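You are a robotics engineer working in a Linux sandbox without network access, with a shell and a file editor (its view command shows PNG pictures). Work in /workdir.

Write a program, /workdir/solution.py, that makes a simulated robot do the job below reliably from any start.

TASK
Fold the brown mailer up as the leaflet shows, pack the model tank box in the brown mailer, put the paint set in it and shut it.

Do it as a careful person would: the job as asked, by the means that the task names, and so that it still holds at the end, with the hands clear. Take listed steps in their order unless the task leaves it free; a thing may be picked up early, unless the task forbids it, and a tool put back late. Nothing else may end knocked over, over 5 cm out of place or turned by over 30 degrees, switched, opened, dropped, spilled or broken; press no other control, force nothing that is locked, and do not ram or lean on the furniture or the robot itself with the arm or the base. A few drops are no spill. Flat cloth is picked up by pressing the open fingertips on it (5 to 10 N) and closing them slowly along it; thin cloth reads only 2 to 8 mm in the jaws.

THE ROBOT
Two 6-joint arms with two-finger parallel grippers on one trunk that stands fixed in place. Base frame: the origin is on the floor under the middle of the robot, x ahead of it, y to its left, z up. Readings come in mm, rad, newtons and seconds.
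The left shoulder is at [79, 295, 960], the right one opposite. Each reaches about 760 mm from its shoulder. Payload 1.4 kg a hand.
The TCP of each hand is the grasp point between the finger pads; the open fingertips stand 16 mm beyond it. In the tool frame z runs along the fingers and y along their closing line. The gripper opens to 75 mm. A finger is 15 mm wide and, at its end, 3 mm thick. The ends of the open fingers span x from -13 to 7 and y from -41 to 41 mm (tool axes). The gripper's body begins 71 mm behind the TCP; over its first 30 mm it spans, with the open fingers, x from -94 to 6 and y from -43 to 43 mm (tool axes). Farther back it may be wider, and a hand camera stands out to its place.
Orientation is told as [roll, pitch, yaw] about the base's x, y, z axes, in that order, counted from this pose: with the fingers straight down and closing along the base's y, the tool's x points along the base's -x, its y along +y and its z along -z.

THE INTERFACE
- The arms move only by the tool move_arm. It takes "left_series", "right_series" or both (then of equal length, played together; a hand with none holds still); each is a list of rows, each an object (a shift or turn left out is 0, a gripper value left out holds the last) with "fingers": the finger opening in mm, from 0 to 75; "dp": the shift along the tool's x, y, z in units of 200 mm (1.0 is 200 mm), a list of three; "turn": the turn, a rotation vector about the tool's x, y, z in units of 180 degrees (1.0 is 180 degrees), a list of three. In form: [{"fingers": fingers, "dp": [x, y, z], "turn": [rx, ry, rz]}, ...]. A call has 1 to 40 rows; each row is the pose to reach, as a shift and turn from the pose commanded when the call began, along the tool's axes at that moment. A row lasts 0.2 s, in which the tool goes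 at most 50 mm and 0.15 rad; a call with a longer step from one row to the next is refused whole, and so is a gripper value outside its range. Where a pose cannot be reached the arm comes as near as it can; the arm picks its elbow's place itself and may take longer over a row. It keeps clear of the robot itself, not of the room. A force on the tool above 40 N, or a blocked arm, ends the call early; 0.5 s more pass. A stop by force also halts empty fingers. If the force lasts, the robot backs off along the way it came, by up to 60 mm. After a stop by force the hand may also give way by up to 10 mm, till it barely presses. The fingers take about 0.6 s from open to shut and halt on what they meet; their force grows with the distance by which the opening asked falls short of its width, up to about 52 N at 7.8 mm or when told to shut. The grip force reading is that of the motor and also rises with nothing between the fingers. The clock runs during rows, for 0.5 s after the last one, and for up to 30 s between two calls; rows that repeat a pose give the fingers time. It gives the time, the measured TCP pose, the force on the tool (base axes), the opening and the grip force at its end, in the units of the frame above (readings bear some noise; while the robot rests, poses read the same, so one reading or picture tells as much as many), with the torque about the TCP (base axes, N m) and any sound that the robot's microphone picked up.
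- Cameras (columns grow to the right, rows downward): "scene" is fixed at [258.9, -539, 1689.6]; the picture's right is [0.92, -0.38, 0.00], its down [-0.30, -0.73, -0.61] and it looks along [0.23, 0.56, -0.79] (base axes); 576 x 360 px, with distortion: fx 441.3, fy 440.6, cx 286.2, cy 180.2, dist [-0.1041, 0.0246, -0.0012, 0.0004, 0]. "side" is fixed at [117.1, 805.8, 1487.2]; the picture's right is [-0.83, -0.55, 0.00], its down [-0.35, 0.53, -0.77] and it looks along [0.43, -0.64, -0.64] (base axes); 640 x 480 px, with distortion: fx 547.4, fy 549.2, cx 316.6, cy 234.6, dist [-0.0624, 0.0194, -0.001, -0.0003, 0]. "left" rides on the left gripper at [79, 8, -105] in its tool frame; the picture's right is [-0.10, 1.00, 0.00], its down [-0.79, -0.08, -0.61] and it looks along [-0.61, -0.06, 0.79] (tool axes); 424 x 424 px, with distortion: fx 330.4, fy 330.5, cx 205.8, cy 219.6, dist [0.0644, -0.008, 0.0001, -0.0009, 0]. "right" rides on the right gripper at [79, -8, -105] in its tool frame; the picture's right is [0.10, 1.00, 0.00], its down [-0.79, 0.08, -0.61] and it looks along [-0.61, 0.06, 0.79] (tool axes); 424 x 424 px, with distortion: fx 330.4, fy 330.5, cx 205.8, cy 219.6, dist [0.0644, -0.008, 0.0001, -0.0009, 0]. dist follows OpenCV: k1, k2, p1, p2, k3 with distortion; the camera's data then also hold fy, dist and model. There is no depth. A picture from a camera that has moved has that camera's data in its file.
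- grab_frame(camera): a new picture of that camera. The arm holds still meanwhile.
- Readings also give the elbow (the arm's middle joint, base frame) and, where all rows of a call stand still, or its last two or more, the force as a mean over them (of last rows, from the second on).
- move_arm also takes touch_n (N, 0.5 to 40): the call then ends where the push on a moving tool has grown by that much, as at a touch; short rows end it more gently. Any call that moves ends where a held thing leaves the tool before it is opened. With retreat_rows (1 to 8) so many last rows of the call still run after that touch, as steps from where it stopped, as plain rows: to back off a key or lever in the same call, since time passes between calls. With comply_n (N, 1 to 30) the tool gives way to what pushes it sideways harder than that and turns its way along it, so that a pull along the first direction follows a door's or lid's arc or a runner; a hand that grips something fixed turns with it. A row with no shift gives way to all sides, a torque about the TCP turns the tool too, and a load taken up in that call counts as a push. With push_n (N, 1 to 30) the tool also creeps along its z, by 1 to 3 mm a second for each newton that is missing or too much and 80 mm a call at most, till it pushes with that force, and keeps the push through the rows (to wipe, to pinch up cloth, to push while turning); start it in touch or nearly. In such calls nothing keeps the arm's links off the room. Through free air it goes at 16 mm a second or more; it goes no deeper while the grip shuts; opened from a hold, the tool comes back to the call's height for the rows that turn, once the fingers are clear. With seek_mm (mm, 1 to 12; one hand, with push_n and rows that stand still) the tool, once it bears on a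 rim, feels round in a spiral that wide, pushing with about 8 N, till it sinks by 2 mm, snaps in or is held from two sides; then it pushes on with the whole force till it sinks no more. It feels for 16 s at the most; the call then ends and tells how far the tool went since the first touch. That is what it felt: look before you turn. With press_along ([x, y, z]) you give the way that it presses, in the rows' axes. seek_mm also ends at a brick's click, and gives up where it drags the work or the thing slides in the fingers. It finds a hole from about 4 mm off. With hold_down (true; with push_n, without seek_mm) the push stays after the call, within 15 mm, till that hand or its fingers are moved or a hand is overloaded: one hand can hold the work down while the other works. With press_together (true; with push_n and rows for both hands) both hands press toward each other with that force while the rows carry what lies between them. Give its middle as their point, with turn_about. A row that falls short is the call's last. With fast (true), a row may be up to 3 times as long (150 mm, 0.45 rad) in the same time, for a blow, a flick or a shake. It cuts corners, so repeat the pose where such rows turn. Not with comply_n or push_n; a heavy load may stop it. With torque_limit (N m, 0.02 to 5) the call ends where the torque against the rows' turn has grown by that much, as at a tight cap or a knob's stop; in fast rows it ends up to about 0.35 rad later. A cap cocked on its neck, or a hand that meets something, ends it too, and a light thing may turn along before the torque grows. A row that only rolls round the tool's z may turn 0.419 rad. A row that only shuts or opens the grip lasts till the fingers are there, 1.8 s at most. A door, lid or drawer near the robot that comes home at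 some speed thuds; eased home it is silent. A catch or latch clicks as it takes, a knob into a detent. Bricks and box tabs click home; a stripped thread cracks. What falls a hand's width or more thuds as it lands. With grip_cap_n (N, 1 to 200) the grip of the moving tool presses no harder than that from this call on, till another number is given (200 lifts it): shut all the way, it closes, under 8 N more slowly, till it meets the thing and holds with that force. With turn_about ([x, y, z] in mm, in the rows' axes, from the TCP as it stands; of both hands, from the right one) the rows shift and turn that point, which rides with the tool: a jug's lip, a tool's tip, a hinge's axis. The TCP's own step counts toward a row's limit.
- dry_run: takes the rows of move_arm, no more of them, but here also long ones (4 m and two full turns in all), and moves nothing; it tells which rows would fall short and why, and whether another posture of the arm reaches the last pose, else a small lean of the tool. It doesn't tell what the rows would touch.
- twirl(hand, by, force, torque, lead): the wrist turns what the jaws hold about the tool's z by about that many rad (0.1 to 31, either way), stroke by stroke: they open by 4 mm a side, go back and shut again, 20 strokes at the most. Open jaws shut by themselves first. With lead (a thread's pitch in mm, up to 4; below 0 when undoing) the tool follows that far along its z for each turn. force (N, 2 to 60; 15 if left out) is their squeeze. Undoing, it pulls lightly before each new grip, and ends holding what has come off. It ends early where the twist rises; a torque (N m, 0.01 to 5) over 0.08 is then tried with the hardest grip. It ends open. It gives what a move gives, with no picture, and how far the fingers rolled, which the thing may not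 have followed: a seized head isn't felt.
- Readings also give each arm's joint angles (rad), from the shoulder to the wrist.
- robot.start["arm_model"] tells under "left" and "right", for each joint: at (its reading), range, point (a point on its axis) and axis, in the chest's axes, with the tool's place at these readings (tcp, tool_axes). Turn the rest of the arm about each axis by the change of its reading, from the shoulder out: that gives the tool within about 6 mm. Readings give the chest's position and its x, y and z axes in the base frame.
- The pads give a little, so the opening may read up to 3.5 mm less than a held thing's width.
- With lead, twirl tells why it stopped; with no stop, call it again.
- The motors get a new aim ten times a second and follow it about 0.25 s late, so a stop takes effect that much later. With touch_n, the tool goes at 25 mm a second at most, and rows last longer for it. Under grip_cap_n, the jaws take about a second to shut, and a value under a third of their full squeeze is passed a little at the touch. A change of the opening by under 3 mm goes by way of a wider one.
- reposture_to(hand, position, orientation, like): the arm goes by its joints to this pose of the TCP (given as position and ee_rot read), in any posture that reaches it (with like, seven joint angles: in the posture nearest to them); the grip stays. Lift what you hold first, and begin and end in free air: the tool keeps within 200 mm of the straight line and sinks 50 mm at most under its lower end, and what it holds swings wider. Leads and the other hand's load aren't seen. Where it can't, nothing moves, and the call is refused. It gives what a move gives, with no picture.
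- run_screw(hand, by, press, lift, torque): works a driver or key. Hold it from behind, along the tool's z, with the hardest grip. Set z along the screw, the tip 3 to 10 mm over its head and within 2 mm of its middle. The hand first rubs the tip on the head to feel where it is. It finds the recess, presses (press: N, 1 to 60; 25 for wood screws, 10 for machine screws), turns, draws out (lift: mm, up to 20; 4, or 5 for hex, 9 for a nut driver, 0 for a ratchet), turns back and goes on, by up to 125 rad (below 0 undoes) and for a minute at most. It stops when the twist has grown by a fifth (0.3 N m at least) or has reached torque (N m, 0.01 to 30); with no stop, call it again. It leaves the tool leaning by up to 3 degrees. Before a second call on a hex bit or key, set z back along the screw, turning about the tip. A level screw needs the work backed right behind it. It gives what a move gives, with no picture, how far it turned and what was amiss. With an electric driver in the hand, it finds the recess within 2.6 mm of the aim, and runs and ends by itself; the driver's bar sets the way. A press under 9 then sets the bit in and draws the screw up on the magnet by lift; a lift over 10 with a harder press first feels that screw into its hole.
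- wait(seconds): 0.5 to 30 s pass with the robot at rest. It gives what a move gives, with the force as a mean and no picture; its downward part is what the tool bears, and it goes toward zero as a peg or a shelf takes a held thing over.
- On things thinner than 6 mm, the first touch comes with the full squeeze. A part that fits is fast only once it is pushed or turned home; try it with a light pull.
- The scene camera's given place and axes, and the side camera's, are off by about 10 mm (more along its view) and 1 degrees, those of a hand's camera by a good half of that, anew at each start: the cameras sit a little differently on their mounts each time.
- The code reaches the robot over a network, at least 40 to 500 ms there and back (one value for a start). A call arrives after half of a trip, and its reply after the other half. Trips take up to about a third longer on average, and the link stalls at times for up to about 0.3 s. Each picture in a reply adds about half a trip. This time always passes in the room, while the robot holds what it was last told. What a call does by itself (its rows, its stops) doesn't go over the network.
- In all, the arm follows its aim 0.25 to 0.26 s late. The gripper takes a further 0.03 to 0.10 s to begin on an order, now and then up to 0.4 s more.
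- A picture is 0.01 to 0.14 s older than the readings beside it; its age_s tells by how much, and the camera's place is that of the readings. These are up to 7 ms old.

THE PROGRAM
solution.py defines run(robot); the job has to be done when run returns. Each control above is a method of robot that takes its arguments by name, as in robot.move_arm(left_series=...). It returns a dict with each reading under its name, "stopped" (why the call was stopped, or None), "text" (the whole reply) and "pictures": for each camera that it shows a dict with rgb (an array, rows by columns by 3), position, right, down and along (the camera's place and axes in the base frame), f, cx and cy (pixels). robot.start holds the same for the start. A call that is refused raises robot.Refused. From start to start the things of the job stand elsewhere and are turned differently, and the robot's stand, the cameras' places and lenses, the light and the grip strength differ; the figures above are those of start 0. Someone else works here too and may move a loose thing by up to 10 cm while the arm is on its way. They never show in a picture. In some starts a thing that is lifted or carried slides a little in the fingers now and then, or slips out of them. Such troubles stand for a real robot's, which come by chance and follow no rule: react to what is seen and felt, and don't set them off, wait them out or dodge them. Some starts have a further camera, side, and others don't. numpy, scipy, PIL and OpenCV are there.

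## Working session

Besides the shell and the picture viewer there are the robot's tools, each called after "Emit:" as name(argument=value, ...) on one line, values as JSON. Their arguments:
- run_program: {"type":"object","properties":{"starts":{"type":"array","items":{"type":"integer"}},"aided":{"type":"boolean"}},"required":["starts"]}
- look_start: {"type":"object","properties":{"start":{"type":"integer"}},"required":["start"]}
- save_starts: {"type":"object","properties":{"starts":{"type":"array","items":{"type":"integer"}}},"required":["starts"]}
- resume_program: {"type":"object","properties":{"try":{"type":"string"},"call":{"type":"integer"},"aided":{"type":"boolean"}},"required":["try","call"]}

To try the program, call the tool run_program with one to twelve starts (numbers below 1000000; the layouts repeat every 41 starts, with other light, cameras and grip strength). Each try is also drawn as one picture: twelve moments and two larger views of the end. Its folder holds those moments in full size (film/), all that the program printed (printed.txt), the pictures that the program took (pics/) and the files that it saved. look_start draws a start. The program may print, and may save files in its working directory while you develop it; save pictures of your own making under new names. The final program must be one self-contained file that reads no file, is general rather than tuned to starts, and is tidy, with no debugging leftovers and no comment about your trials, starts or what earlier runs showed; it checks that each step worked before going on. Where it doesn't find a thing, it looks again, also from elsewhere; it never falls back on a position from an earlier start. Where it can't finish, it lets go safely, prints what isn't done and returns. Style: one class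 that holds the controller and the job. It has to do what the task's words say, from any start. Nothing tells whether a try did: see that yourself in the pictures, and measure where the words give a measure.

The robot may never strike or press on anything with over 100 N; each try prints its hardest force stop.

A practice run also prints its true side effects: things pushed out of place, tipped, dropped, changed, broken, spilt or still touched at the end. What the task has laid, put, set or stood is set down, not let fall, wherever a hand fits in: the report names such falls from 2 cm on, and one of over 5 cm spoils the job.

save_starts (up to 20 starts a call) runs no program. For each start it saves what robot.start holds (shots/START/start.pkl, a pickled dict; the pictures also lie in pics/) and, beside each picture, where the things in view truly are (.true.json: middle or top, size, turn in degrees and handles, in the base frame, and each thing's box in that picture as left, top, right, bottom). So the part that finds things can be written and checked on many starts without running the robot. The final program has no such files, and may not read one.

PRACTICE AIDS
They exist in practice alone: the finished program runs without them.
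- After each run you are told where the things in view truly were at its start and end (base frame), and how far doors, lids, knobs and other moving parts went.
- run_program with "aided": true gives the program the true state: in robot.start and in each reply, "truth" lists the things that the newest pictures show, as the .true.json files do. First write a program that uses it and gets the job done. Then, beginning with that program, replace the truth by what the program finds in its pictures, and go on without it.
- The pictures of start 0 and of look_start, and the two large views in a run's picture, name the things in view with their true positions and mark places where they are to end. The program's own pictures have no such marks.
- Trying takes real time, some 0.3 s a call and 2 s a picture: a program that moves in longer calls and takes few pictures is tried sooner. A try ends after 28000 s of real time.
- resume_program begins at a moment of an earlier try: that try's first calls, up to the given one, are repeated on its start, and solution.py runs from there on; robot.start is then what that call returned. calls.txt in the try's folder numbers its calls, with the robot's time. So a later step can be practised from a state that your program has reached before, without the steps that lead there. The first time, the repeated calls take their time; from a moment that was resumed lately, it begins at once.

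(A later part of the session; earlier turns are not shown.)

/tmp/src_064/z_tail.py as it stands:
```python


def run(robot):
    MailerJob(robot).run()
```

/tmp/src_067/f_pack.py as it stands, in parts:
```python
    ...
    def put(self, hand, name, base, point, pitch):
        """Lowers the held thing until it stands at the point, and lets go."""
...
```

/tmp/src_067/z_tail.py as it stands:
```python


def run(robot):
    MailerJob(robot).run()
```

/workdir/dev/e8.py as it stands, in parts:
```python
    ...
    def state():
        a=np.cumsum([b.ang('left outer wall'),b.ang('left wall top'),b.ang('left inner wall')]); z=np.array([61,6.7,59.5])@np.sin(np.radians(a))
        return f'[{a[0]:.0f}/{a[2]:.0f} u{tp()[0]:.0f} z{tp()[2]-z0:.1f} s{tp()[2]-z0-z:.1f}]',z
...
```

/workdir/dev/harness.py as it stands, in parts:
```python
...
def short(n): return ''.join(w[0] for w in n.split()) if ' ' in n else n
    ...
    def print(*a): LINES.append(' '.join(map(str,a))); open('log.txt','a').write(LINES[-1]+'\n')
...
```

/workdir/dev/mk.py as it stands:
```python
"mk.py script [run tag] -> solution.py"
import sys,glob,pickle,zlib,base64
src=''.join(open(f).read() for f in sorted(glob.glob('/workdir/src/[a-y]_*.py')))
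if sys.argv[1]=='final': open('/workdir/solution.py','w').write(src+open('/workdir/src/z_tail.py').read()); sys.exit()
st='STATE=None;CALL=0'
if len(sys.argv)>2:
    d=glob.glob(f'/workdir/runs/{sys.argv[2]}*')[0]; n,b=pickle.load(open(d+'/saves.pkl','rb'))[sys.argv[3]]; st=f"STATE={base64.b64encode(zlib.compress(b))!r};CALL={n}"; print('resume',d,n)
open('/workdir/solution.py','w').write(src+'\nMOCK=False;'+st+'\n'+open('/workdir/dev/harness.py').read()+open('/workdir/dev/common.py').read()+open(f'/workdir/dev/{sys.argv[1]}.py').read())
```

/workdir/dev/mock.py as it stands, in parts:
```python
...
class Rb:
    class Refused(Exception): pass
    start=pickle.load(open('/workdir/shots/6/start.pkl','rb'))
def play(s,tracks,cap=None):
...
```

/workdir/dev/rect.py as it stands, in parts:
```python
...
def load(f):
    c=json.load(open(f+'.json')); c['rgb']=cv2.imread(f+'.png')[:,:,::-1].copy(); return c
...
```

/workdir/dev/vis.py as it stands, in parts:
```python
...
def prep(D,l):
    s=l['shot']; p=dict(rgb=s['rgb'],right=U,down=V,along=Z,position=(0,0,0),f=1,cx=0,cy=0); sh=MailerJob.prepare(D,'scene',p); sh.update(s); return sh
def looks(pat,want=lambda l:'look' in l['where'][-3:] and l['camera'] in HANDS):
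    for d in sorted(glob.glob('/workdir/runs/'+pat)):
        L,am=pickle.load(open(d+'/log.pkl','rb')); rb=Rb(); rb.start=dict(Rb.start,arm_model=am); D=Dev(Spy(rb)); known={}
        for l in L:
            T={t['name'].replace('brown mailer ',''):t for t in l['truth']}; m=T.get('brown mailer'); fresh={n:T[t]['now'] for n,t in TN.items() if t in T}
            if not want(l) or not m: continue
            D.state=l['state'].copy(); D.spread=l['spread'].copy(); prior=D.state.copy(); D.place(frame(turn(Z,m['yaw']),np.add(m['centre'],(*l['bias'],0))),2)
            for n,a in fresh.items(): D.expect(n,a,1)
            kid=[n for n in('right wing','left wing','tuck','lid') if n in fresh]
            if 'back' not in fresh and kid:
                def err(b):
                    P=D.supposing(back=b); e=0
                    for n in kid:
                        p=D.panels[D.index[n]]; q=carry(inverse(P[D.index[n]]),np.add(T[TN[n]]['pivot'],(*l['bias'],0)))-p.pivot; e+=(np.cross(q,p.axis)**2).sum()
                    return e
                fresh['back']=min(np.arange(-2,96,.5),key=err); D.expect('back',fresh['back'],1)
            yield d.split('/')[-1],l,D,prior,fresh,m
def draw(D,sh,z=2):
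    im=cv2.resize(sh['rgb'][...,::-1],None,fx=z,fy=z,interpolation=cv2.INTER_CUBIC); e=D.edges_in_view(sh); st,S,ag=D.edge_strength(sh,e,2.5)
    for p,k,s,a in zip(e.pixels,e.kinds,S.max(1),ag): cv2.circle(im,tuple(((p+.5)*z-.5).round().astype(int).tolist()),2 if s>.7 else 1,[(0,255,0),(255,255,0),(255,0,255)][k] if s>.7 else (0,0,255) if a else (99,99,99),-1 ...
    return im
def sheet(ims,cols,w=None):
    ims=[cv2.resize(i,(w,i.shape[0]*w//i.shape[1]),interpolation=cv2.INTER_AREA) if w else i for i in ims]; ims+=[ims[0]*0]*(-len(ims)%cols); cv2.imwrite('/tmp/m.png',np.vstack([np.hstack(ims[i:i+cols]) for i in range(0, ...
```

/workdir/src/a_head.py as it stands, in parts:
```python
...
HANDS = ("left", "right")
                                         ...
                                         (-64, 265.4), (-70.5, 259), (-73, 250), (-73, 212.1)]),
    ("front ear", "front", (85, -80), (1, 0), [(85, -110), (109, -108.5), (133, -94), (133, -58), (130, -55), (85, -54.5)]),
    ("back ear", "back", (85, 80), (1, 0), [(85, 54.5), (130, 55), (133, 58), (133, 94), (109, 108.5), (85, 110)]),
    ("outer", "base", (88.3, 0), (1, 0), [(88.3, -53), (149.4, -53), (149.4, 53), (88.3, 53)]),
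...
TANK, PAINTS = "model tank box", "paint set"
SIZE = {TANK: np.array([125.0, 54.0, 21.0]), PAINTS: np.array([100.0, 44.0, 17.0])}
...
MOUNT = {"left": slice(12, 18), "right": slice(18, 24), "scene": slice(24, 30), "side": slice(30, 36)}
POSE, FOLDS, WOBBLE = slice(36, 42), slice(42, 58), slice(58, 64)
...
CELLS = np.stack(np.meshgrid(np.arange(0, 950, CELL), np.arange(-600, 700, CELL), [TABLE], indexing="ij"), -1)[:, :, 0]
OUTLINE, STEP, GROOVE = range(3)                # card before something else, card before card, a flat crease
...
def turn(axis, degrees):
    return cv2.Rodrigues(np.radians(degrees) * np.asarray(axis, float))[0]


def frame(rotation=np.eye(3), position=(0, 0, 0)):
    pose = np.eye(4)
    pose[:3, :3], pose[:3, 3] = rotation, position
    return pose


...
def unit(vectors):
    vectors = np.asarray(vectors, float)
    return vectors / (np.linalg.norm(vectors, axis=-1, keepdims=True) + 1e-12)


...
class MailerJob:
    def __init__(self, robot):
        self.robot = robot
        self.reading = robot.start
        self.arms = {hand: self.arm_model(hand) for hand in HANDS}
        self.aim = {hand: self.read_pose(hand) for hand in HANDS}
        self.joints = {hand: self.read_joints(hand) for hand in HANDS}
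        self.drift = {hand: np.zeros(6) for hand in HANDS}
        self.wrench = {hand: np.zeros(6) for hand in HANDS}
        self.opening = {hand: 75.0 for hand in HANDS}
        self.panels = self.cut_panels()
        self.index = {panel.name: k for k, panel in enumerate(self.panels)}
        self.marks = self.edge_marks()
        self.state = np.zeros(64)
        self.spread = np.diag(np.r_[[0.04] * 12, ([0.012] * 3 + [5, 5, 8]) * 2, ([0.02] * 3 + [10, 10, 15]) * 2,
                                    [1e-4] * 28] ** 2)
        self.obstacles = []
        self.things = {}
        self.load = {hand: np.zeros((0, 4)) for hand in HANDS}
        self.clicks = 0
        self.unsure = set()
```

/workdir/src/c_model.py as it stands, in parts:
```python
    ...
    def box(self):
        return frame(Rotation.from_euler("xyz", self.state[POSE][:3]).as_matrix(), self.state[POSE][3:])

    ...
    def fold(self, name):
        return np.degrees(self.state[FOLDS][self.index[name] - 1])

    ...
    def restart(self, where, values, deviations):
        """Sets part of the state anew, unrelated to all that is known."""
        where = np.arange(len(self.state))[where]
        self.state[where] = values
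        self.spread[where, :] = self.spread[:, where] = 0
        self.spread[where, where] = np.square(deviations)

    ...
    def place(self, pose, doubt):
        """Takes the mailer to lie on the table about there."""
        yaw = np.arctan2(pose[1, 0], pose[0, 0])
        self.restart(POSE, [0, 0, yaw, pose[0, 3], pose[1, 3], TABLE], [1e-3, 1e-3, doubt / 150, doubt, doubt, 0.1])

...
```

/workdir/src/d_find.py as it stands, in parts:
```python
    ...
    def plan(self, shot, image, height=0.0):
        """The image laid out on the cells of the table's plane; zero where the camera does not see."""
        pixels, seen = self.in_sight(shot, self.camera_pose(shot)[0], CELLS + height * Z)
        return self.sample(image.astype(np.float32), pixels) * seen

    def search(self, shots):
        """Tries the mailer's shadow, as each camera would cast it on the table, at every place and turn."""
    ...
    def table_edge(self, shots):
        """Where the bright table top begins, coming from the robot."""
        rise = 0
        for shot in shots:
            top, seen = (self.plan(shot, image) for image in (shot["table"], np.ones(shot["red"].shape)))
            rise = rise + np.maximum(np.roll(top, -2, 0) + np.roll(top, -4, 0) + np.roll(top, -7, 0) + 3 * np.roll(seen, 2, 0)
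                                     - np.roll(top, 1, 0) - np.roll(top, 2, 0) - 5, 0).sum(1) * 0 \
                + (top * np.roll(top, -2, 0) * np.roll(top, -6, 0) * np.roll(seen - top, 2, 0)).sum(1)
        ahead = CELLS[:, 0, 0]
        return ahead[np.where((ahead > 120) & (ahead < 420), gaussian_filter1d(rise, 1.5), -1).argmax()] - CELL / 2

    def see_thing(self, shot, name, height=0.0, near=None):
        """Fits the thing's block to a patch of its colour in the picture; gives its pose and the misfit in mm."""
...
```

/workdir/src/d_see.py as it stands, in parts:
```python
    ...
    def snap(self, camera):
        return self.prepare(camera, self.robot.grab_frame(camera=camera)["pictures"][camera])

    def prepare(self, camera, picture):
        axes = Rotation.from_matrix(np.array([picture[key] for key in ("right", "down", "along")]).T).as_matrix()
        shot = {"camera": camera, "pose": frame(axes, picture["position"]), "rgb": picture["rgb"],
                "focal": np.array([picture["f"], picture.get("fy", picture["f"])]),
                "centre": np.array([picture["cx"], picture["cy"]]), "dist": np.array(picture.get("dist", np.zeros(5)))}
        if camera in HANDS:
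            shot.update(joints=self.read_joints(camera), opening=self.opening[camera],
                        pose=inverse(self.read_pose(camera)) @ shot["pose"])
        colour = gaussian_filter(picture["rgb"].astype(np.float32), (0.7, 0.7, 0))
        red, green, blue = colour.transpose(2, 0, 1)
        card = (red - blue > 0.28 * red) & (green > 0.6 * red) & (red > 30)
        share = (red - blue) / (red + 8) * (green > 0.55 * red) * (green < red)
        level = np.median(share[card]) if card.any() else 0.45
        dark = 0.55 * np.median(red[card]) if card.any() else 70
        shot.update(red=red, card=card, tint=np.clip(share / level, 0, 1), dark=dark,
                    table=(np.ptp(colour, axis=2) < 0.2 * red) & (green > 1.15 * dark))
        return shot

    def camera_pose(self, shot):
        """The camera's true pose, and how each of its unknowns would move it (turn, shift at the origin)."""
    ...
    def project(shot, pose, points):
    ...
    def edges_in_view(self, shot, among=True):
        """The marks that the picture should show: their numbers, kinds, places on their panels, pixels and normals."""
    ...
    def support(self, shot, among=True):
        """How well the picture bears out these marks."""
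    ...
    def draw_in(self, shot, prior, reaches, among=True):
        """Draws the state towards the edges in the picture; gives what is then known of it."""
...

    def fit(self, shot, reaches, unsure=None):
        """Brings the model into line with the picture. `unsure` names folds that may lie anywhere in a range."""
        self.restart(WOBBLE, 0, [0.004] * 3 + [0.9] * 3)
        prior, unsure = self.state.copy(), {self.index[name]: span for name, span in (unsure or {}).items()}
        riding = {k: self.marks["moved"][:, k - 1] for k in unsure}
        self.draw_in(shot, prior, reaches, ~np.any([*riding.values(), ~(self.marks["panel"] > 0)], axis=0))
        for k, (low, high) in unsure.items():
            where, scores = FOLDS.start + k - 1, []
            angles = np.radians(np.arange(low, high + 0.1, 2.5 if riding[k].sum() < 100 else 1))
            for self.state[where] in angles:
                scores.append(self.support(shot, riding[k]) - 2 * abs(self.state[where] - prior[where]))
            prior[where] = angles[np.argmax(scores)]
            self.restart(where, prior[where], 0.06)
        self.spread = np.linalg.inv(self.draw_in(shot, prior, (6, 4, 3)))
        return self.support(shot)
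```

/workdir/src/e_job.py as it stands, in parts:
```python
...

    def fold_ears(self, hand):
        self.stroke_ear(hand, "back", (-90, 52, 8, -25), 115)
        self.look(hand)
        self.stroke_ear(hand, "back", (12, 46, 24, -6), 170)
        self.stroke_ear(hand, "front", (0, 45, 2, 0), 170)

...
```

```bash
cd /workdir; python - <<'E'
p='/workdir/src/d_find.py'; s=open(p).read()
a=s.index("            rise = rise + np.maximum"); b=s.index("        ahead = CELLS[:, 0, 0]")
s=s[:a]+"            rise = rise + (top * np.roll(top, -2, 0) * np.roll(top, -6, 0) * np.roll(seen - top, 2, 0)).sum(1)\n"+s[b:]
open(p,'w').write(s)
E
python dev/mk.py t1; cat > dev/s30.py <<'E'
from vis import *
import json,os
ks=sorted(int(k) for k in os.listdir('/workdir/shots'))
ims=[]
for k in ks:
    st=pickle.load(open(f'/workdir/shots/{k}/start.pkl','rb')); rb=Rb(); rb.start=st; D=MailerJob(rb)
    T={}
    for f in glob.glob(f'/workdir/shots/{k}/pics/*.true.json'): T.update({t['name']:t for t in json.load(open(f))['things']})
    sh={c:D.prepare(c,p) for c,p in st['pictures'].items()}; t=time.time()
    D.place(frame(position=(400,0,750)),100); sc=D.search([sh['scene']]); m=T['brown mailer']
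    err=lambda P,m,mod=360:'%4d,%4d,%3d'%(*(P[:2,3]-m['centre'][:2]),(np.degrees(np.arctan2(P[1,0],P[0,0]))-m['yaw']+mod/2)%mod-mod/2)
    o=f"{k:4d} {sc/1000:3.0f} {err(D.box(),m)}"
    D.edge=D.table_edge([sh['scene']]); D.lane=np.clip(D.box()[1,3],-105,90); e2=D.table_edge([sh['side']]) if 'side' in sh else 0
    o+=f" edge {D.edge:.0f} {e2:.0f}"
    for n in SIZE:
        P,r=D.see_thing(sh['scene'],n); o+=' | '+(f"{err(P,T[n],180) if n in T else '?'} r{r:.1f}" if P is not None else 'none')
    print(o, '%.1f'%(time.time()-t) if k==0 else '')
    im=np.stack([D.plan(sh['scene'],sh['scene']['rgb'][...,c]) for c in (2,1,0)],-1).astype(np.uint8).copy(); cv2.line(im,(0,int(D.edge/5+.5)),(20,int(D.edge/5+.5)),(0,0,255),1);cv2.line(im,(240,int(D.edge/5+.5)),(260,int(D.edge/5+.5)),(0,0,255),1); im=im[::-1,::-1].copy(); cv2.putText(im,str(k),(3,14),0,.5,(0,255,255)); ims.append(im)
sheet(ims[:42],7)
E
cd dev; python s30.py
```

```text
   0 135   -1,  12,  1 edge 278 268 |  -12,   0,  6 r18.8 |    2,  17,  0 r0.9 1.3
   1 131   -1, -10,  0 edge 282 282 |  -48, -54,  7 r27.1 |    3, -13, -2 r1.2 
   2 118   -6,  -2,  1 edge 228 242 |   -7,   0,  4 r6.7 |  -13,   0,  0 r1.2 
   3 130  -19,  23, -1 edge 212 212 |  -15,  27, -2 r6.5 |  -10,  23,  0 r2.1 
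   4 100   -4, -17,  0 edge 228 218 |   -4, -13, -2 r6.2 |    2, -18,  8 r2.7 
   5 112  -30,   8,  1 edge 202 218 |  -34, -65,  0 r27.8 |  -38,   7, -7 r2.4 
   6 124   11, -44, -1 edge 182 198 |   10, -27,  0 r0.7 |   28, -60, -2 r0.8 
   7 115   -4,   0,  0 edge 278 272 |    6,  -9,  0 r0.6 |   21, -12,-74 r12.2 
   8 122   11,  -6,  0 edge 202 178 |    5,   0,  0 r0.7 |  -10, -34,-28 r21.8 
   9 113   -1,  34, -1 edge 322 318 |  -13,  21,  5 r7.7 |  -14,  34,  0 r2.8 
  10 112    7, -30,  1 edge 192 178 |    7, -23,  0 r0.8 | none 
  11  38   -1,  -3, -2 edge 222 232 |   -1,  -4, -1 r1.5 |   -3, -11, -7 r3.0 
  12 132  -13,  -2,  1 edge 222 232 |   -9,  12, -6 r29.1 |  -12,  -7,  0 r1.8 
  13 135   19,   7,  2 edge 348 338 |   17,  23,  4 r3.9 |   20,  11,  0 r0.6 
  14 118   17,  22,  1 edge 348 338 |   12,   6,  3 r9.5 |    6,  23, -3 r1.5 
  15 106   13,  -5,  1 edge 192 378 |    7,   0, -4 r7.7 |   19,  -2,  1 r1.0 
  16  99   -2,  22,  1 edge 198 188 |   -2,  19,  0 r0.8 | none 
  17 109   10,  -4,  0 edge 232 242 |    0,   2, -4 r6.5 |   14,   3,  2 r1.1 
  18 139   12,  -9,  1 edge 248 242 |   11, -10, -2 r4.1 |   12,  -3,  1 r0.9 
  19 112  -29,  11,  1 edge 152 188 |  -28,  11, -4 r6.1 |  -36,  18, -1 r0.9 
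  20 124   12,   2, -1 edge 242 242 |   -6, -73,  9 r31.9 |    9,   1,  0 r0.8 
  21 136   -1,  -5,  1 edge 228 218 |   -1, -10,  4 r6.8 |    0,  -7,  0 r1.2 
  22 128   10, -14, -1 edge 282 272 |   13,  -8, -1 r0.6 |   41, -15,-89 r10.3 
  23 123   18,   0,  2 edge 248 202 |   11,   5,  1 r22.5 |   12,   1,  0 r1.3 
  24 122   13,   2,  1 edge 288 272 |    3,   2,  4 r7.8 |   15,   0,  0 r1.2 
  25 119  -10,   4, -1 edge 198 172 |   -5,   5,  2 r7.6 |   -6,  -3, -2 r1.2 
  26 100   19,   8,  2 edge 192 188 |    8,  -1,  0 r0.8 | none 
  27 131  -12,  -7, -1 edge 172 178 |   -4,  -4, -1 r1.6 |  -11, -15,  1 r1.8 
  28 100   -6,   6,  0 edge 188 212 |   -6,   8,  0 r1.0 |  -17, -34, 61 r20.6 
  29 124   -7,  -3, -1 edge 328 332 |   -3,  -4,  1 r0.9 |  -11,   2,  1 r1.1 
  30 121   -9, -19,  0 edge 182 198 |   -2, -44,  1 r18.9 |   -7, -10,  2 r1.5 
  31 137   23, -12, -1 edge 302 268 |   18,  -7, -5 r29.3 |   25, -18, -1 r1.1 
  32  89   43, -40, -1 edge 262 262 |   41, -50,  3 r4.6 |   39, -30, -2 r1.8 
  33  94    0, -17,  0 edge 192 182 |    6, -19, -1 r0.7 |   -1, -12,-31 r5.1 
  34 127   14, -11,  0 edge 282 262 |    7,   0, -2 r7.7 |   26, -29,  5 r3.3 
  35  60  -24,  12,  0 edge 202 158 |  -23,   8,  0 r1.3 |  -36,   0, 85 r10.8 
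  36 137   -1,  -4,  1 edge 278 272 |    0,   6, -1 r1.0 |    0,   0, -6 r5.2 
  37 124   -7, -10, -1 edge 222 228 |   -2,  -5, -1 r0.9 |   -4, -11,  1 r1.4 
  38 115   -1,  14,  0 edge 182 178 | none |   -5,  21,  0 r1.3 
  39 101   14,  14,  2 edge 292 282 |   10,  12,  0 r1.1 |   16,  18,  0 r0.7 
  40 138   -9,  25,  1 edge 168 218 |  -10,  30,  3 r4.0 |   -4,  23,  1 r0.8 
  41 128   -1,   7,  1 edge 278 278 |  -23, -56,  0 r25.1 |    0,   6,  0 r1.5 
  42 106   -1,   5,  0 edge 282 282 |   -1,   7,  7 r4.3 |    8,   8,  1 r1.5 
  59 135   -8,   6,  1 edge 218 228 |  -10,   5, -4 r4.4 |   -9,   6,  1 r0.8 
  62 131    9, -20,  1 edge 238 228 |    7, -18,  0 r0.7 |   11, -30,  0 r1.3 
  70 129    3,   2, -1 edge 328 318 |    5,  11, -1 r1.3 |    2,  -2,  0 r0.8 
  79  79   19,  -6,  3 edge 222 188 |   12,   0, -5 r11.2 |   34,  -2,  2 r1.8 
1000 110   43, -23,  1 edge 258 182 |   31,  -6,-13 r5.6 |   58, -44,  1 r0.8 
2001 122   -5, -12,  0 edge 192 208 |   -4, -15,  4 r6.3 |   -3,  -6,  0 r1.4 
3002 100   14, -16, -1 edge 338 322 |   11, -29, -5 r5.2 |   13, -21,  0 r1.2 
```

View /tmp/m.png

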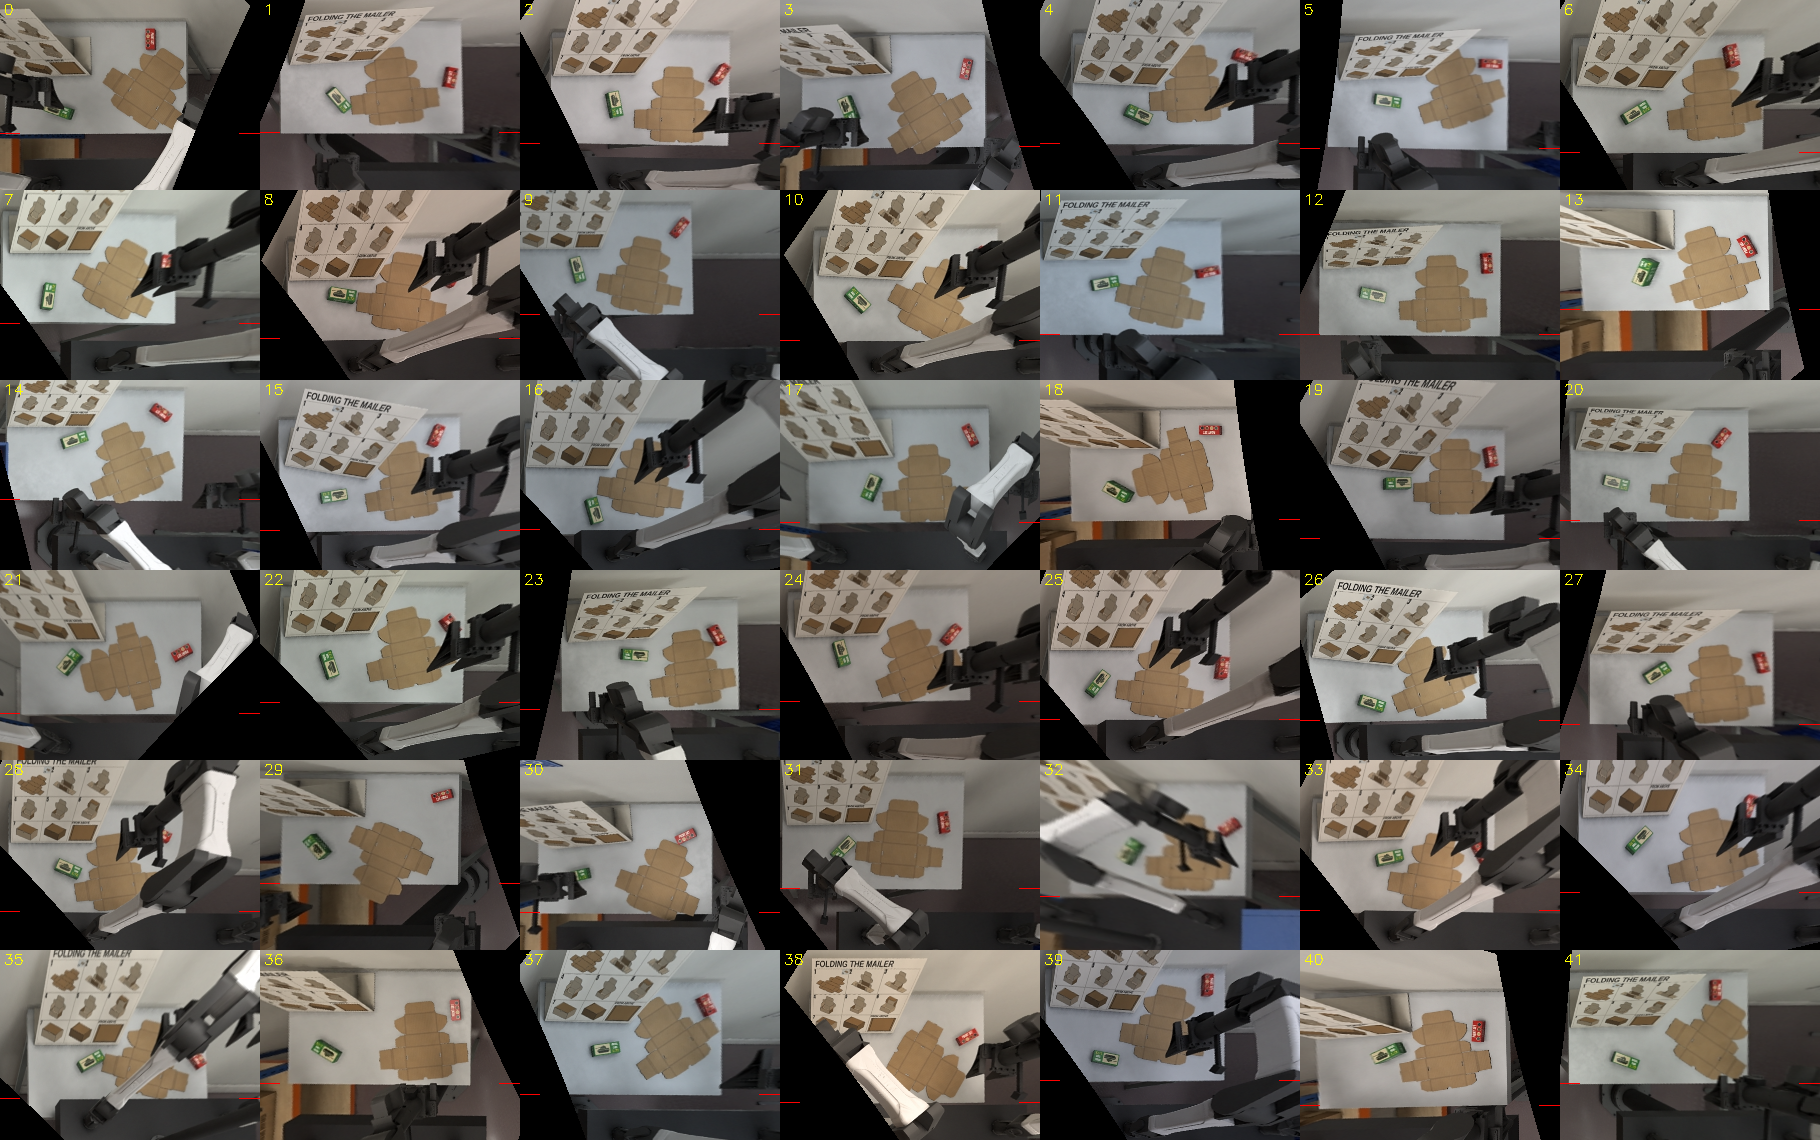

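```bash
cd /workdir; python - <<'E'
p='/workdir/src/d_see.py'; s=open(p).read()
s=s.replace("""        red, green, blue = colour.transpose(2, 0, 1)
        card =""","""        pale = (np.ptp(colour, axis=2) < 0.3 * colour.max(2)) & (colour[..., 2] > 0.7 * np.percentile(colour[..., 2], 98))
        pale &= colour.max(2) < 250
        if pale.mean() > 0.03:
            self.white[camera] = unit(np.median(colour[pale], axis=0)) * 3 ** 0.5
        shot["colour"] = colour = colour / self.white.get(camera, 1.0)
        red, green, blue = colour.transpose(2, 0, 1)
        card =""")
s=s.replace(', "rgb": picture["rgb"],\n                "focal": np.array([picture["f"], picture.get("fy", picture["f"])]),\n',', "rgb": picture["rgb"],\n                "focal": np.array([picture["f"], picture.get("fy", picture["f"])]),\n')
open(p,'w').write(s)
p='/workdir/src/a_head.py'; s=open(p).read()
s=s.replace("        self.clicks = 0\n","        self.clicks = 0\n        self.white = {}\n"); open(p,'w').write(s)
E
python dev/mk.py t1; cat > dev/s31.py <<'E'
from vis import *
import json,os
ims=[];R={}
for k in range(41):
    st=pickle.load(open(f'/workdir/shots/{k}/start.pkl','rb')); rb=Rb(); rb.start=st; D=MailerJob(rb)
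    T={}
    for f in glob.glob(f'/workdir/shots/{k}/pics/*.true.json'): T.update({t['name']:t for t in json.load(open(f))['things']})
    m=T['brown mailer']; E=[];Rt=[];Bk=[]
    for c in ('scene','side'):
        if c not in st['pictures']: continue
        sh=D.prepare(c,st['pictures'][c]); D.place(frame(position=(400,0,750)),100); sc=D.search([sh])
        if sc<7e4: continue
        D.fit(sh,(12,8,5)); D.place(frame(turn(Z,m['yaw']),m['centre']),.5); D.restart(MOUNT[c],D.state[MOUNT[c]],[.02]*3+[10]*3); D.fit(sh,(30,20,12,8,5))
        e=D.table_edge([sh]); E.append(e); top,seen=D.plan(sh,sh['table']),D.plan(sh,sh['red']*0+1); i=int(e/5)
        r=(top*np.roll(top,-2,1)*np.roll(top,-5,1)*np.roll(seen-top,2,1))[i:i+100].sum(0); r[100:]=0; r[:30]=0; Rt.append(-600+5*gaussian_filter1d(r,1.5).argmax())
        if c=='scene':
            for n in SIZE:
                if n in T:
                    p=D.project(sh,D.camera_pose(sh)[0],np.array(T[n]['centre'])).astype(int); im=np.pad(sh['colour'],((40,40),(40,40),(0,0)))[p[1]+10:p[1]+70,p[0]+10:p[0]+70,::-1].clip(0,255).astype(np.uint8); n==TANK and ims.append(cv2.resize(im,(120,120)))
    e=np.mean(E); lane=np.clip(m['centre'][1],-105,90); sx=max(358,e+60); f=lambda t:'(%4d,%4d,%4d)'%(lane-t['centre'][1],t['centre'][0]-sx,t['yaw']%180) if t else None
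    R[k]=(e,Rt[0]); L=T.get('mailer leaflet')
    print(k,'edge',*[int(x) for x in E],'Ru',*[int(lane-x) for x in Rt],'M',f(m),'P',f(T.get(PAINTS)),'T',f(T.get(TANK)),'L',L and (int(lane-L['centre'][1]+210),int(L['centre'][0]-e),int(L['yaw'])))
pickle.dump(R,open('/workdir/dev/edges.pkl','wb')); sheet(ims,14)
E
cd dev; python s31.py
```

```text
0 edge 277 277 Ru 213 213 M (   0,  93,  56) P (  41, 386,   0) T (-410,  39,  70) L (-261, 383, -89)
1 edge 277 277 Ru 335 335 M (   0,  83,  96) P ( 264, 198, 168) T (-280,  91,  40) L None
2 edge 232 232 Ru 187 272 M (   0,  -2,  89) P ( 199, 226, 146) T (-325,  66,  12) L None
3 edge 232 Ru 272 M (   0,  -9, 121) P ( 182, 256, 167) T (-388,  65,  22) L None
4 edge 227 232 Ru 302 317 M (   0,  96,  93) P ( 242, 301,  70) T (-279,  15,  65) L (-170, 391, -93)
5 edge 227 227 Ru 250 255 M (  13, 112, 110) P ( 144, 304,  88) T (-365, 110,  82) L None
6 edge 177 182 Ru 229 84 M (   0,   1,  97) P (  65, 273,  11) T (-375,  11, 121) L None
7 edge 277 282 Ru 290 290 M ( -40,  86,  63) P ( 214, 211, 170) T (-383,  45, 172) L None
8 edge 197 152 Ru 216 356 M (   0,  -9,  81) P ( 245, 135, 148) T (-293,  51,  80) L None
9 edge 327 327 Ru 276 276 M (   0,  68,  79) P ( 205, 379, 140) T (-317, 167,  14) L None
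10 edge 187 182 Ru 290 325 M (   0, -30,  62) P ( 257, 241,  62) T (-364,  26,  44) L None
11 edge 232 232 Ru 295 290 M ( -18,  33,  77) P ( 206, 178, 102) T (-291, 125, 101) L None
12 edge 232 237 Ru 287 187 M (   0,   5,  92) P ( 207, 235,   4) T (-351,  76,  78) L (-181, 430, -86)
13 edge 332 Ru 273 M (   0,  78, 106) P ( 165, 251,  29) T (-317, 128, 155) L None
14 edge 327 327 Ru 258 193 M (   0,  70, 113) P ( 130, 385,  55) T (-306, 245, 109) L None
15 edge 182 382 Ru 255 255 M (   0,  -6,  98) P ( 126, 286, 157) T (-380,  -4,  98) L None
16 edge 202 182 Ru 423 323 M (   0,  29,  80) P ( 214, 203, 175) T (-242, -67,  15) L (-153, 412, -91)
17 edge 227 227 Ru 189 314 M (   0, -13,  93) P ( 222, 293,  27) T (-264,  40, 156) L (-162, 407, -87)
18 edge 232 227 Ru 169 314 M (   0, 125,  14) P ( 126, 324,  89) T (-327,  23,  60) L None
19 edge 177 177 Ru 254 259 M (   0,  61,  92) P ( 165, 235,  10) T (-307,  94,  92) L None
20 edge 227 227 Ru 283 283 M (   0,  -5,  85) P ( 138, 289, 141) T (-392,  69,  75) L None
21 edge 227 227 Ru 220 335 M (   0, 108,  14) P ( 236, 170, 119) T (-315, 125, 140) L None
22 edge 277 282 Ru 259 259 M (   0, 112, 103) P ( 175, 290,  38) T (-407,  95,  20) L None
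23 edge 232 Ru 295 M (  60,   9,  97) P ( 173, 249,  28) T (-243, 154,  85) L (-158, 450, -87)
24 edge 277 282 Ru 253 253 M (   0,  59, 110) P ( 151, 245, 140) T (-391, 161,  15) L None
25 edge 207 182 Ru 500 345 M ( -11, -28,  82) P ( 287,  99, 173) T (-323,  20, 142) L (-135, 450, -90)
26 edge 182 182 Ru 267 277 M (   0, -22, 109) P ( 190, 120,  81) T (-328, -88,  71) L (-191, 397, -97)
27 edge 177 182 Ru 267 262 M (   0, -46,  97) P ( 191, 138,  17) T (-312,  84, 123) L (-217, 451, -89)
28 edge 187 202 Ru 205 340 M (  -9, -37,  99) P ( 204, 225,  66) T (-262,  45,  67) L None
29 edge 332 332 Ru 348 338 M (   0, 109,  67) P ( 259, 385, 106) T (-362, 129,  42) L None
30 edge 182 187 Ru 279 279 M (   0, -69,  69) P ( 151, 215, 116) T (-406,  18, 103) L (-132, 440, -85)
31 edge 277 282 Ru 290 290 M ( -27,  94,  85) P ( 186, 247,   8) T (-308, 116, 135) L None
32 edge 217 Ru 320 M (   0,   9,  88) P ( 221, 210, 123) T (-278,  82, 145) L None
33 edge 192 182 Ru 232 317 M (   0, -53,  81) P ( 231, 123,  29) T (-218,  88, 103) L None
34 edge 277 282 Ru 376 246 M (   0,  53, 102) P ( 151, 321, 162) T (-366, 163, 136) L None
35 edge 157 Ru 313 M (   0,  -4,  75) P ( 251,  61,  33) T (-277,  50, 119) L None
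36 edge 282 282 Ru 245 295 M (  16,  63,  95) P ( 172, 292,   6) T (-453,  88,  60) L None
37 edge 227 227 Ru 220 235 M (   0, 104, 124) P ( 129, 311,  27) T (-363,  92,  99) L None
38 edge 182 182 Ru 361 361 M (   0,  38, 150) P ( 264, 156, 119) T (-260,  15,  12) L None
39 edge 277 282 Ru 321 326 M (   0, 128,  79) P ( 216, 392, 178) T (-296,  34,  78) L None
40 edge 182 212 Ru 300 285 M (   0,  21,  98) P ( 167, 188, 174) T (-254,  90, 114) L (-162, 427, -86)
```

View /tmp/m.png

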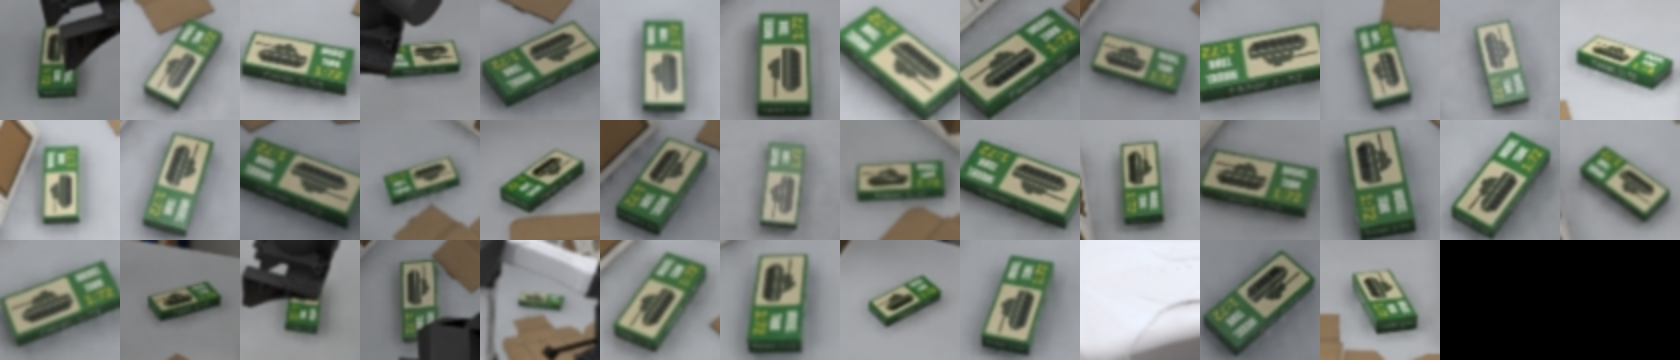

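```bash
cd /workdir; python - <<'E'
p='/workdir/src/d_see.py'; s=open(p).read()
a=s.index("    def fit(self")
s=s[:a]+'''    def scan(self, shot, course):
        """Tries the folds at each stage of the course that they may have taken, and keeps the likeliest."""
        numbers = np.array([self.index[name] - 1 for name in course])
        where, stages = FOLDS.start + numbers, np.radians(list(course.values())).T
        riding, expected = self.marks["moved"][:, numbers].any(1), self.state[where]
        step = 0.04 if riding.sum() < 100 else 0.02
        tried = np.vstack([np.linspace(a, b, int(np.abs(b - a).max() / step) + 2) for a, b in zip(stages, stages[1:])])
        scores = [self.support(shot, riding) - 2 * np.abs(angles - expected).max() for angles in tried
                  if self.state.put(where, angles) is None]
        self.restart(where, tried[np.argmax(scores)], 0.07)

    def fit(self, shot, reaches, *courses):
        """Brings the model into line with the picture; gives the share of its outline that the picture bears out."""
        self.restart(WOBBLE, 0, [0.004] * 3 + [0.9] * 3)
        prior, unsure = self.state.copy(), [self.index[name] - 1 for course in courses for name in course]
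        self.draw_in(shot, prior, reaches, ~self.marks["moved"][:, unsure].any(1))
        for course in courses:
            self.scan(shot, course)
        prior[FOLDS][unsure] = self.state[FOLDS][unsure]
        self.spread = np.linalg.inv(self.draw_in(shot, prior, (6, 4, 3)))
        return self.support(shot) / ((self.edges_in_view(shot).kinds != GROOVE).sum() + 20)
'''
open(p,'w').write(s)
E
python dev/mk.py t1; cat > dev/s32.py <<'E'
from vis import *
import linecache
def courses(l,D,prior):
    w=l['where']; h=l['camera']; f=lambda n:np.degrees(prior[FOLDS][D.index[n]-1])
    if 'front' in w and 'look' not in w: return [{'front':(0,45)}]
    if 'front' in w: return [{'front':(10,95)}]
    if 'wing' in w and f('back')>20: return [{'back':(0,70)},{'lid':(-15,25)}]
    if 'back' in w: return [{'back':(30,100)},{'lid':(-20,30)}]
    if 'fold_ears' in w: return [{h+' back ear':(-40,110)}]
    if 'sides' in w:
        if f(h+' outer')>30: return [{h+' outer':(0,47,90),h+' top':(0,37,82),h+' inner':(0,66,98)}]
        if f(h+' front ear')>30: return [{h+' back ear':(-40,110)},{h+' front ear':(-20,110)}]
    return []
pat=sys.argv[1]; ims=[]; E={}
for d,l,D,prior,fresh,m in looks(pat,lambda l:l['camera'] in HANDS and ('look' in l['where'][-3:] or l['where'][-2:]==['front','st'])):
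    if 'wings' in l['where'] or 'shut' in l['where']: continue
    sh=prep(D,l); true=D.state.copy(); D.state=prior.copy(); D.spread=l['spread'].copy(); D.restart(slice(0,36),prior[:36],1e-5); C=courses(l,D,prior)
    fo=np.sqrt(np.diag(D.spread)[FOLDS]); D.restart(FOLDS,prior[FOLDS],np.maximum(fo,.05*(abs(prior[FOLDS])>.1)+.02)); D.place(D.box(),8)
    t=time.time(); q=D.fit(sh,(30,18,10,6),*C); e=D.state-true; ef=np.degrees(e[FOLDS]); nm=[p.name for p in D.panels[1:]]
    bad=' '.join(f"{short(n)}:{D.fold(n):.0f}/{fresh[n]:.0f}" for n,x in zip(nm,ef) if n in fresh and abs(x)>6)
    pe=np.linalg.norm(e[POSE][3:5]); 
    for c in C:
        for n in c:
            if n in fresh: E.setdefault(n.replace('left ','').replace('right ',''),[]).append(D.fold(n)-fresh[n])
    E.setdefault('pose',[]).append(pe); E.setdefault('q',[]).append(q*100)
    if bad or pe>4 or q<.4: print(d[4:],l['n'],[w for w in l['where'] if w not in('run','script','st','look')][-1],l['camera'][0],'q%.2f'%q,'p%.0f'%pe,'yaw%.1f'%np.degrees(e[POSE][2]),'tilt',m['tilt'],bad); ims.append(draw(D,sh))
for k,v in E.items(): print(k,len(v),np.percentile(v,[0,10,50,90,100]))
sheet(ims[:12],4,480)
E
cd dev; (python s32.py '067_start[149]*' > /tmp/a.txt &  python s32.py '067_start[578]*' >/tmp/b.txt; wait); cat /tmp/a.txt; tail -12 /tmp/b.txt
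```

```text
start102 124 back r q0.72 p3 yaw1.6 tilt 0 rw:-6/2
start102 163 sides r q0.58 p3 yaw0.6 tilt 0 rfe:81/88
start102 192 sides r q0.68 p3 yaw0.7 tilt 0 rt:81/88
start102 206 sides l q0.70 p1 yaw0.1 tilt 0 rt:79/87
start102 213 fold_ears l q0.72 p2 yaw0.3 tilt 0 rt:78/87
start102 226 sides l q0.72 p3 yaw0.4 tilt 0 rt:78/87
start102 242 sides l q0.62 p2 yaw0.5 tilt 0 rt:79/87
start102 252 sides l q0.75 p2 yaw0.7 tilt 0 rt:75/87 ri:101/92
start43 189 sides r q0.62 p5 yaw-1.1 tilt 0 
start43 229 sides l q0.72 p2 yaw-1.8 tilt 0 rt:76/85 ri:101/95
start43 237 fold_ears l q0.75 p2 yaw-1.4 tilt 0 rt:74/85 ri:102/95
start43 251 sides l q0.74 p3 yaw-1.4 tilt 0 rt:75/85 ri:102/95
start43 268 sides l q0.68 p0 yaw-1.4 tilt 0 rt:75/84 ri:102/95
start43 281 sides l q0.78 p1 yaw-1.8 tilt 0 rt:72/84
start47 198 sides r q0.25 p5 yaw0.9 tilt 3 back:81/73 rbe:90/72 rt:39/32
start47 202 sides r q0.45 p5 yaw1.0 tilt 3 rt:25/32 ri:55/72
start47 213 sides r q0.29 p7 yaw1.0 tilt 2 rbe:90/77 ro:60/49 rt:52/32
start47 217 sides r q0.50 p5 yaw0.8 tilt 1 ri:62/72
start47 228 sides r q0.31 p3 yaw0.9 tilt 2 rbe:90/77 ro:56/49 rt:52/32
start94 42 front r q0.64 p5 yaw1.1 tilt 0 
start94 189 sides l q0.75 p2 yaw-0.1 tilt 0 rt:76/85 ri:100/94
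start94 197 fold_ears l q0.76 p1 yaw0.3 tilt 0 rt:75/85 ri:101/94
start94 209 sides l q0.76 p4 yaw0.4 tilt 0 rt:75/85 ri:100/94
start94 226 sides l q0.71 p1 yaw0.4 tilt 0 rt:76/85 ri:101/94
start94 239 sides l q0.79 p2 yaw0.1 tilt 0 rt:73/85 ri:104/94
start97 50 front r q0.59 p4 yaw1.7 tilt 0 
start97 58 front r q0.56 p5 yaw1.8 tilt 0 
start97 132 back r q0.76 p2 yaw0.9 tilt 0 rw:-6/2
start97 171 sides r q0.60 p2 yaw1.4 tilt 0 rfe:80/88
start97 211 sides l q0.76 p4 yaw0.4 tilt 0 rt:78/86
start97 219 fold_ears l q0.78 p2 yaw0.5 tilt 0 rt:77/86 ri:99/93
start97 232 sides l q0.77 p4 yaw0.4 tilt 0 rt:76/86
start97 249 sides l q0.73 p2 yaw0.6 tilt 0 rt:77/86 ri:99/93
start97 259 sides l q0.80 p2 yaw1.1 tilt 0 rt:75/86
pose 98 [0.2 0.6 1.9 4.  7.3]
q 98 [24.9 55.5 65.8 76.6 80.2]
front 23 [-0.6 -0.4 -0.1  0.1  0.4]
back 10 [-2.2 -1.6 -0.8 -0.7 -0.7]
back ear 23 [-4.2 -4.  -2.4 -1.6 -1.2]
front ear 14 [-7.4 -5.9 -2.5 -0.6  0.4]
outer 21 [-2.5 -2.4 -1.4  3.3 10.6]
top 21 [-6.7 -6.  -2.2  6.9 20.2]
inner 21 [-17.2  -5.1   1.8   4.    4.8]
start85 253 sides l q0.79 p5 yaw-0.8 tilt 0 rt:73/83 ri:103/96
start85 270 sides l q0.75 p2 yaw-0.4 tilt 0 rt:73/83 ri:103/96
start85 281 sides l q0.81 p2 yaw-1.3 tilt 0 rt:71/83
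pose 48 [ 0.4  0.7  2.   4.5 40.3]
q 48 [-51.3  56.2  65.8  77.4  81.4]
front 13 [-0.5 -0.5 -0.   0.4  0.7]
back 4 [-1.5 -1.5 -1.2 -0.4 -0.2]
back ear 10 [-3.9 -3.7 -2.3 -1.2  1.7]
front ear 6 [-7.1 -6.7 -2.9 -2.1 -2. ]
outer 10 [-2.3 -2.3 -1.6 -1.   2.3]
top 10 [-6.8 -4.6 -1.5  1.2  2.9]
inner 10 [-3.6 -3.2  0.   7.1  7.4]
```

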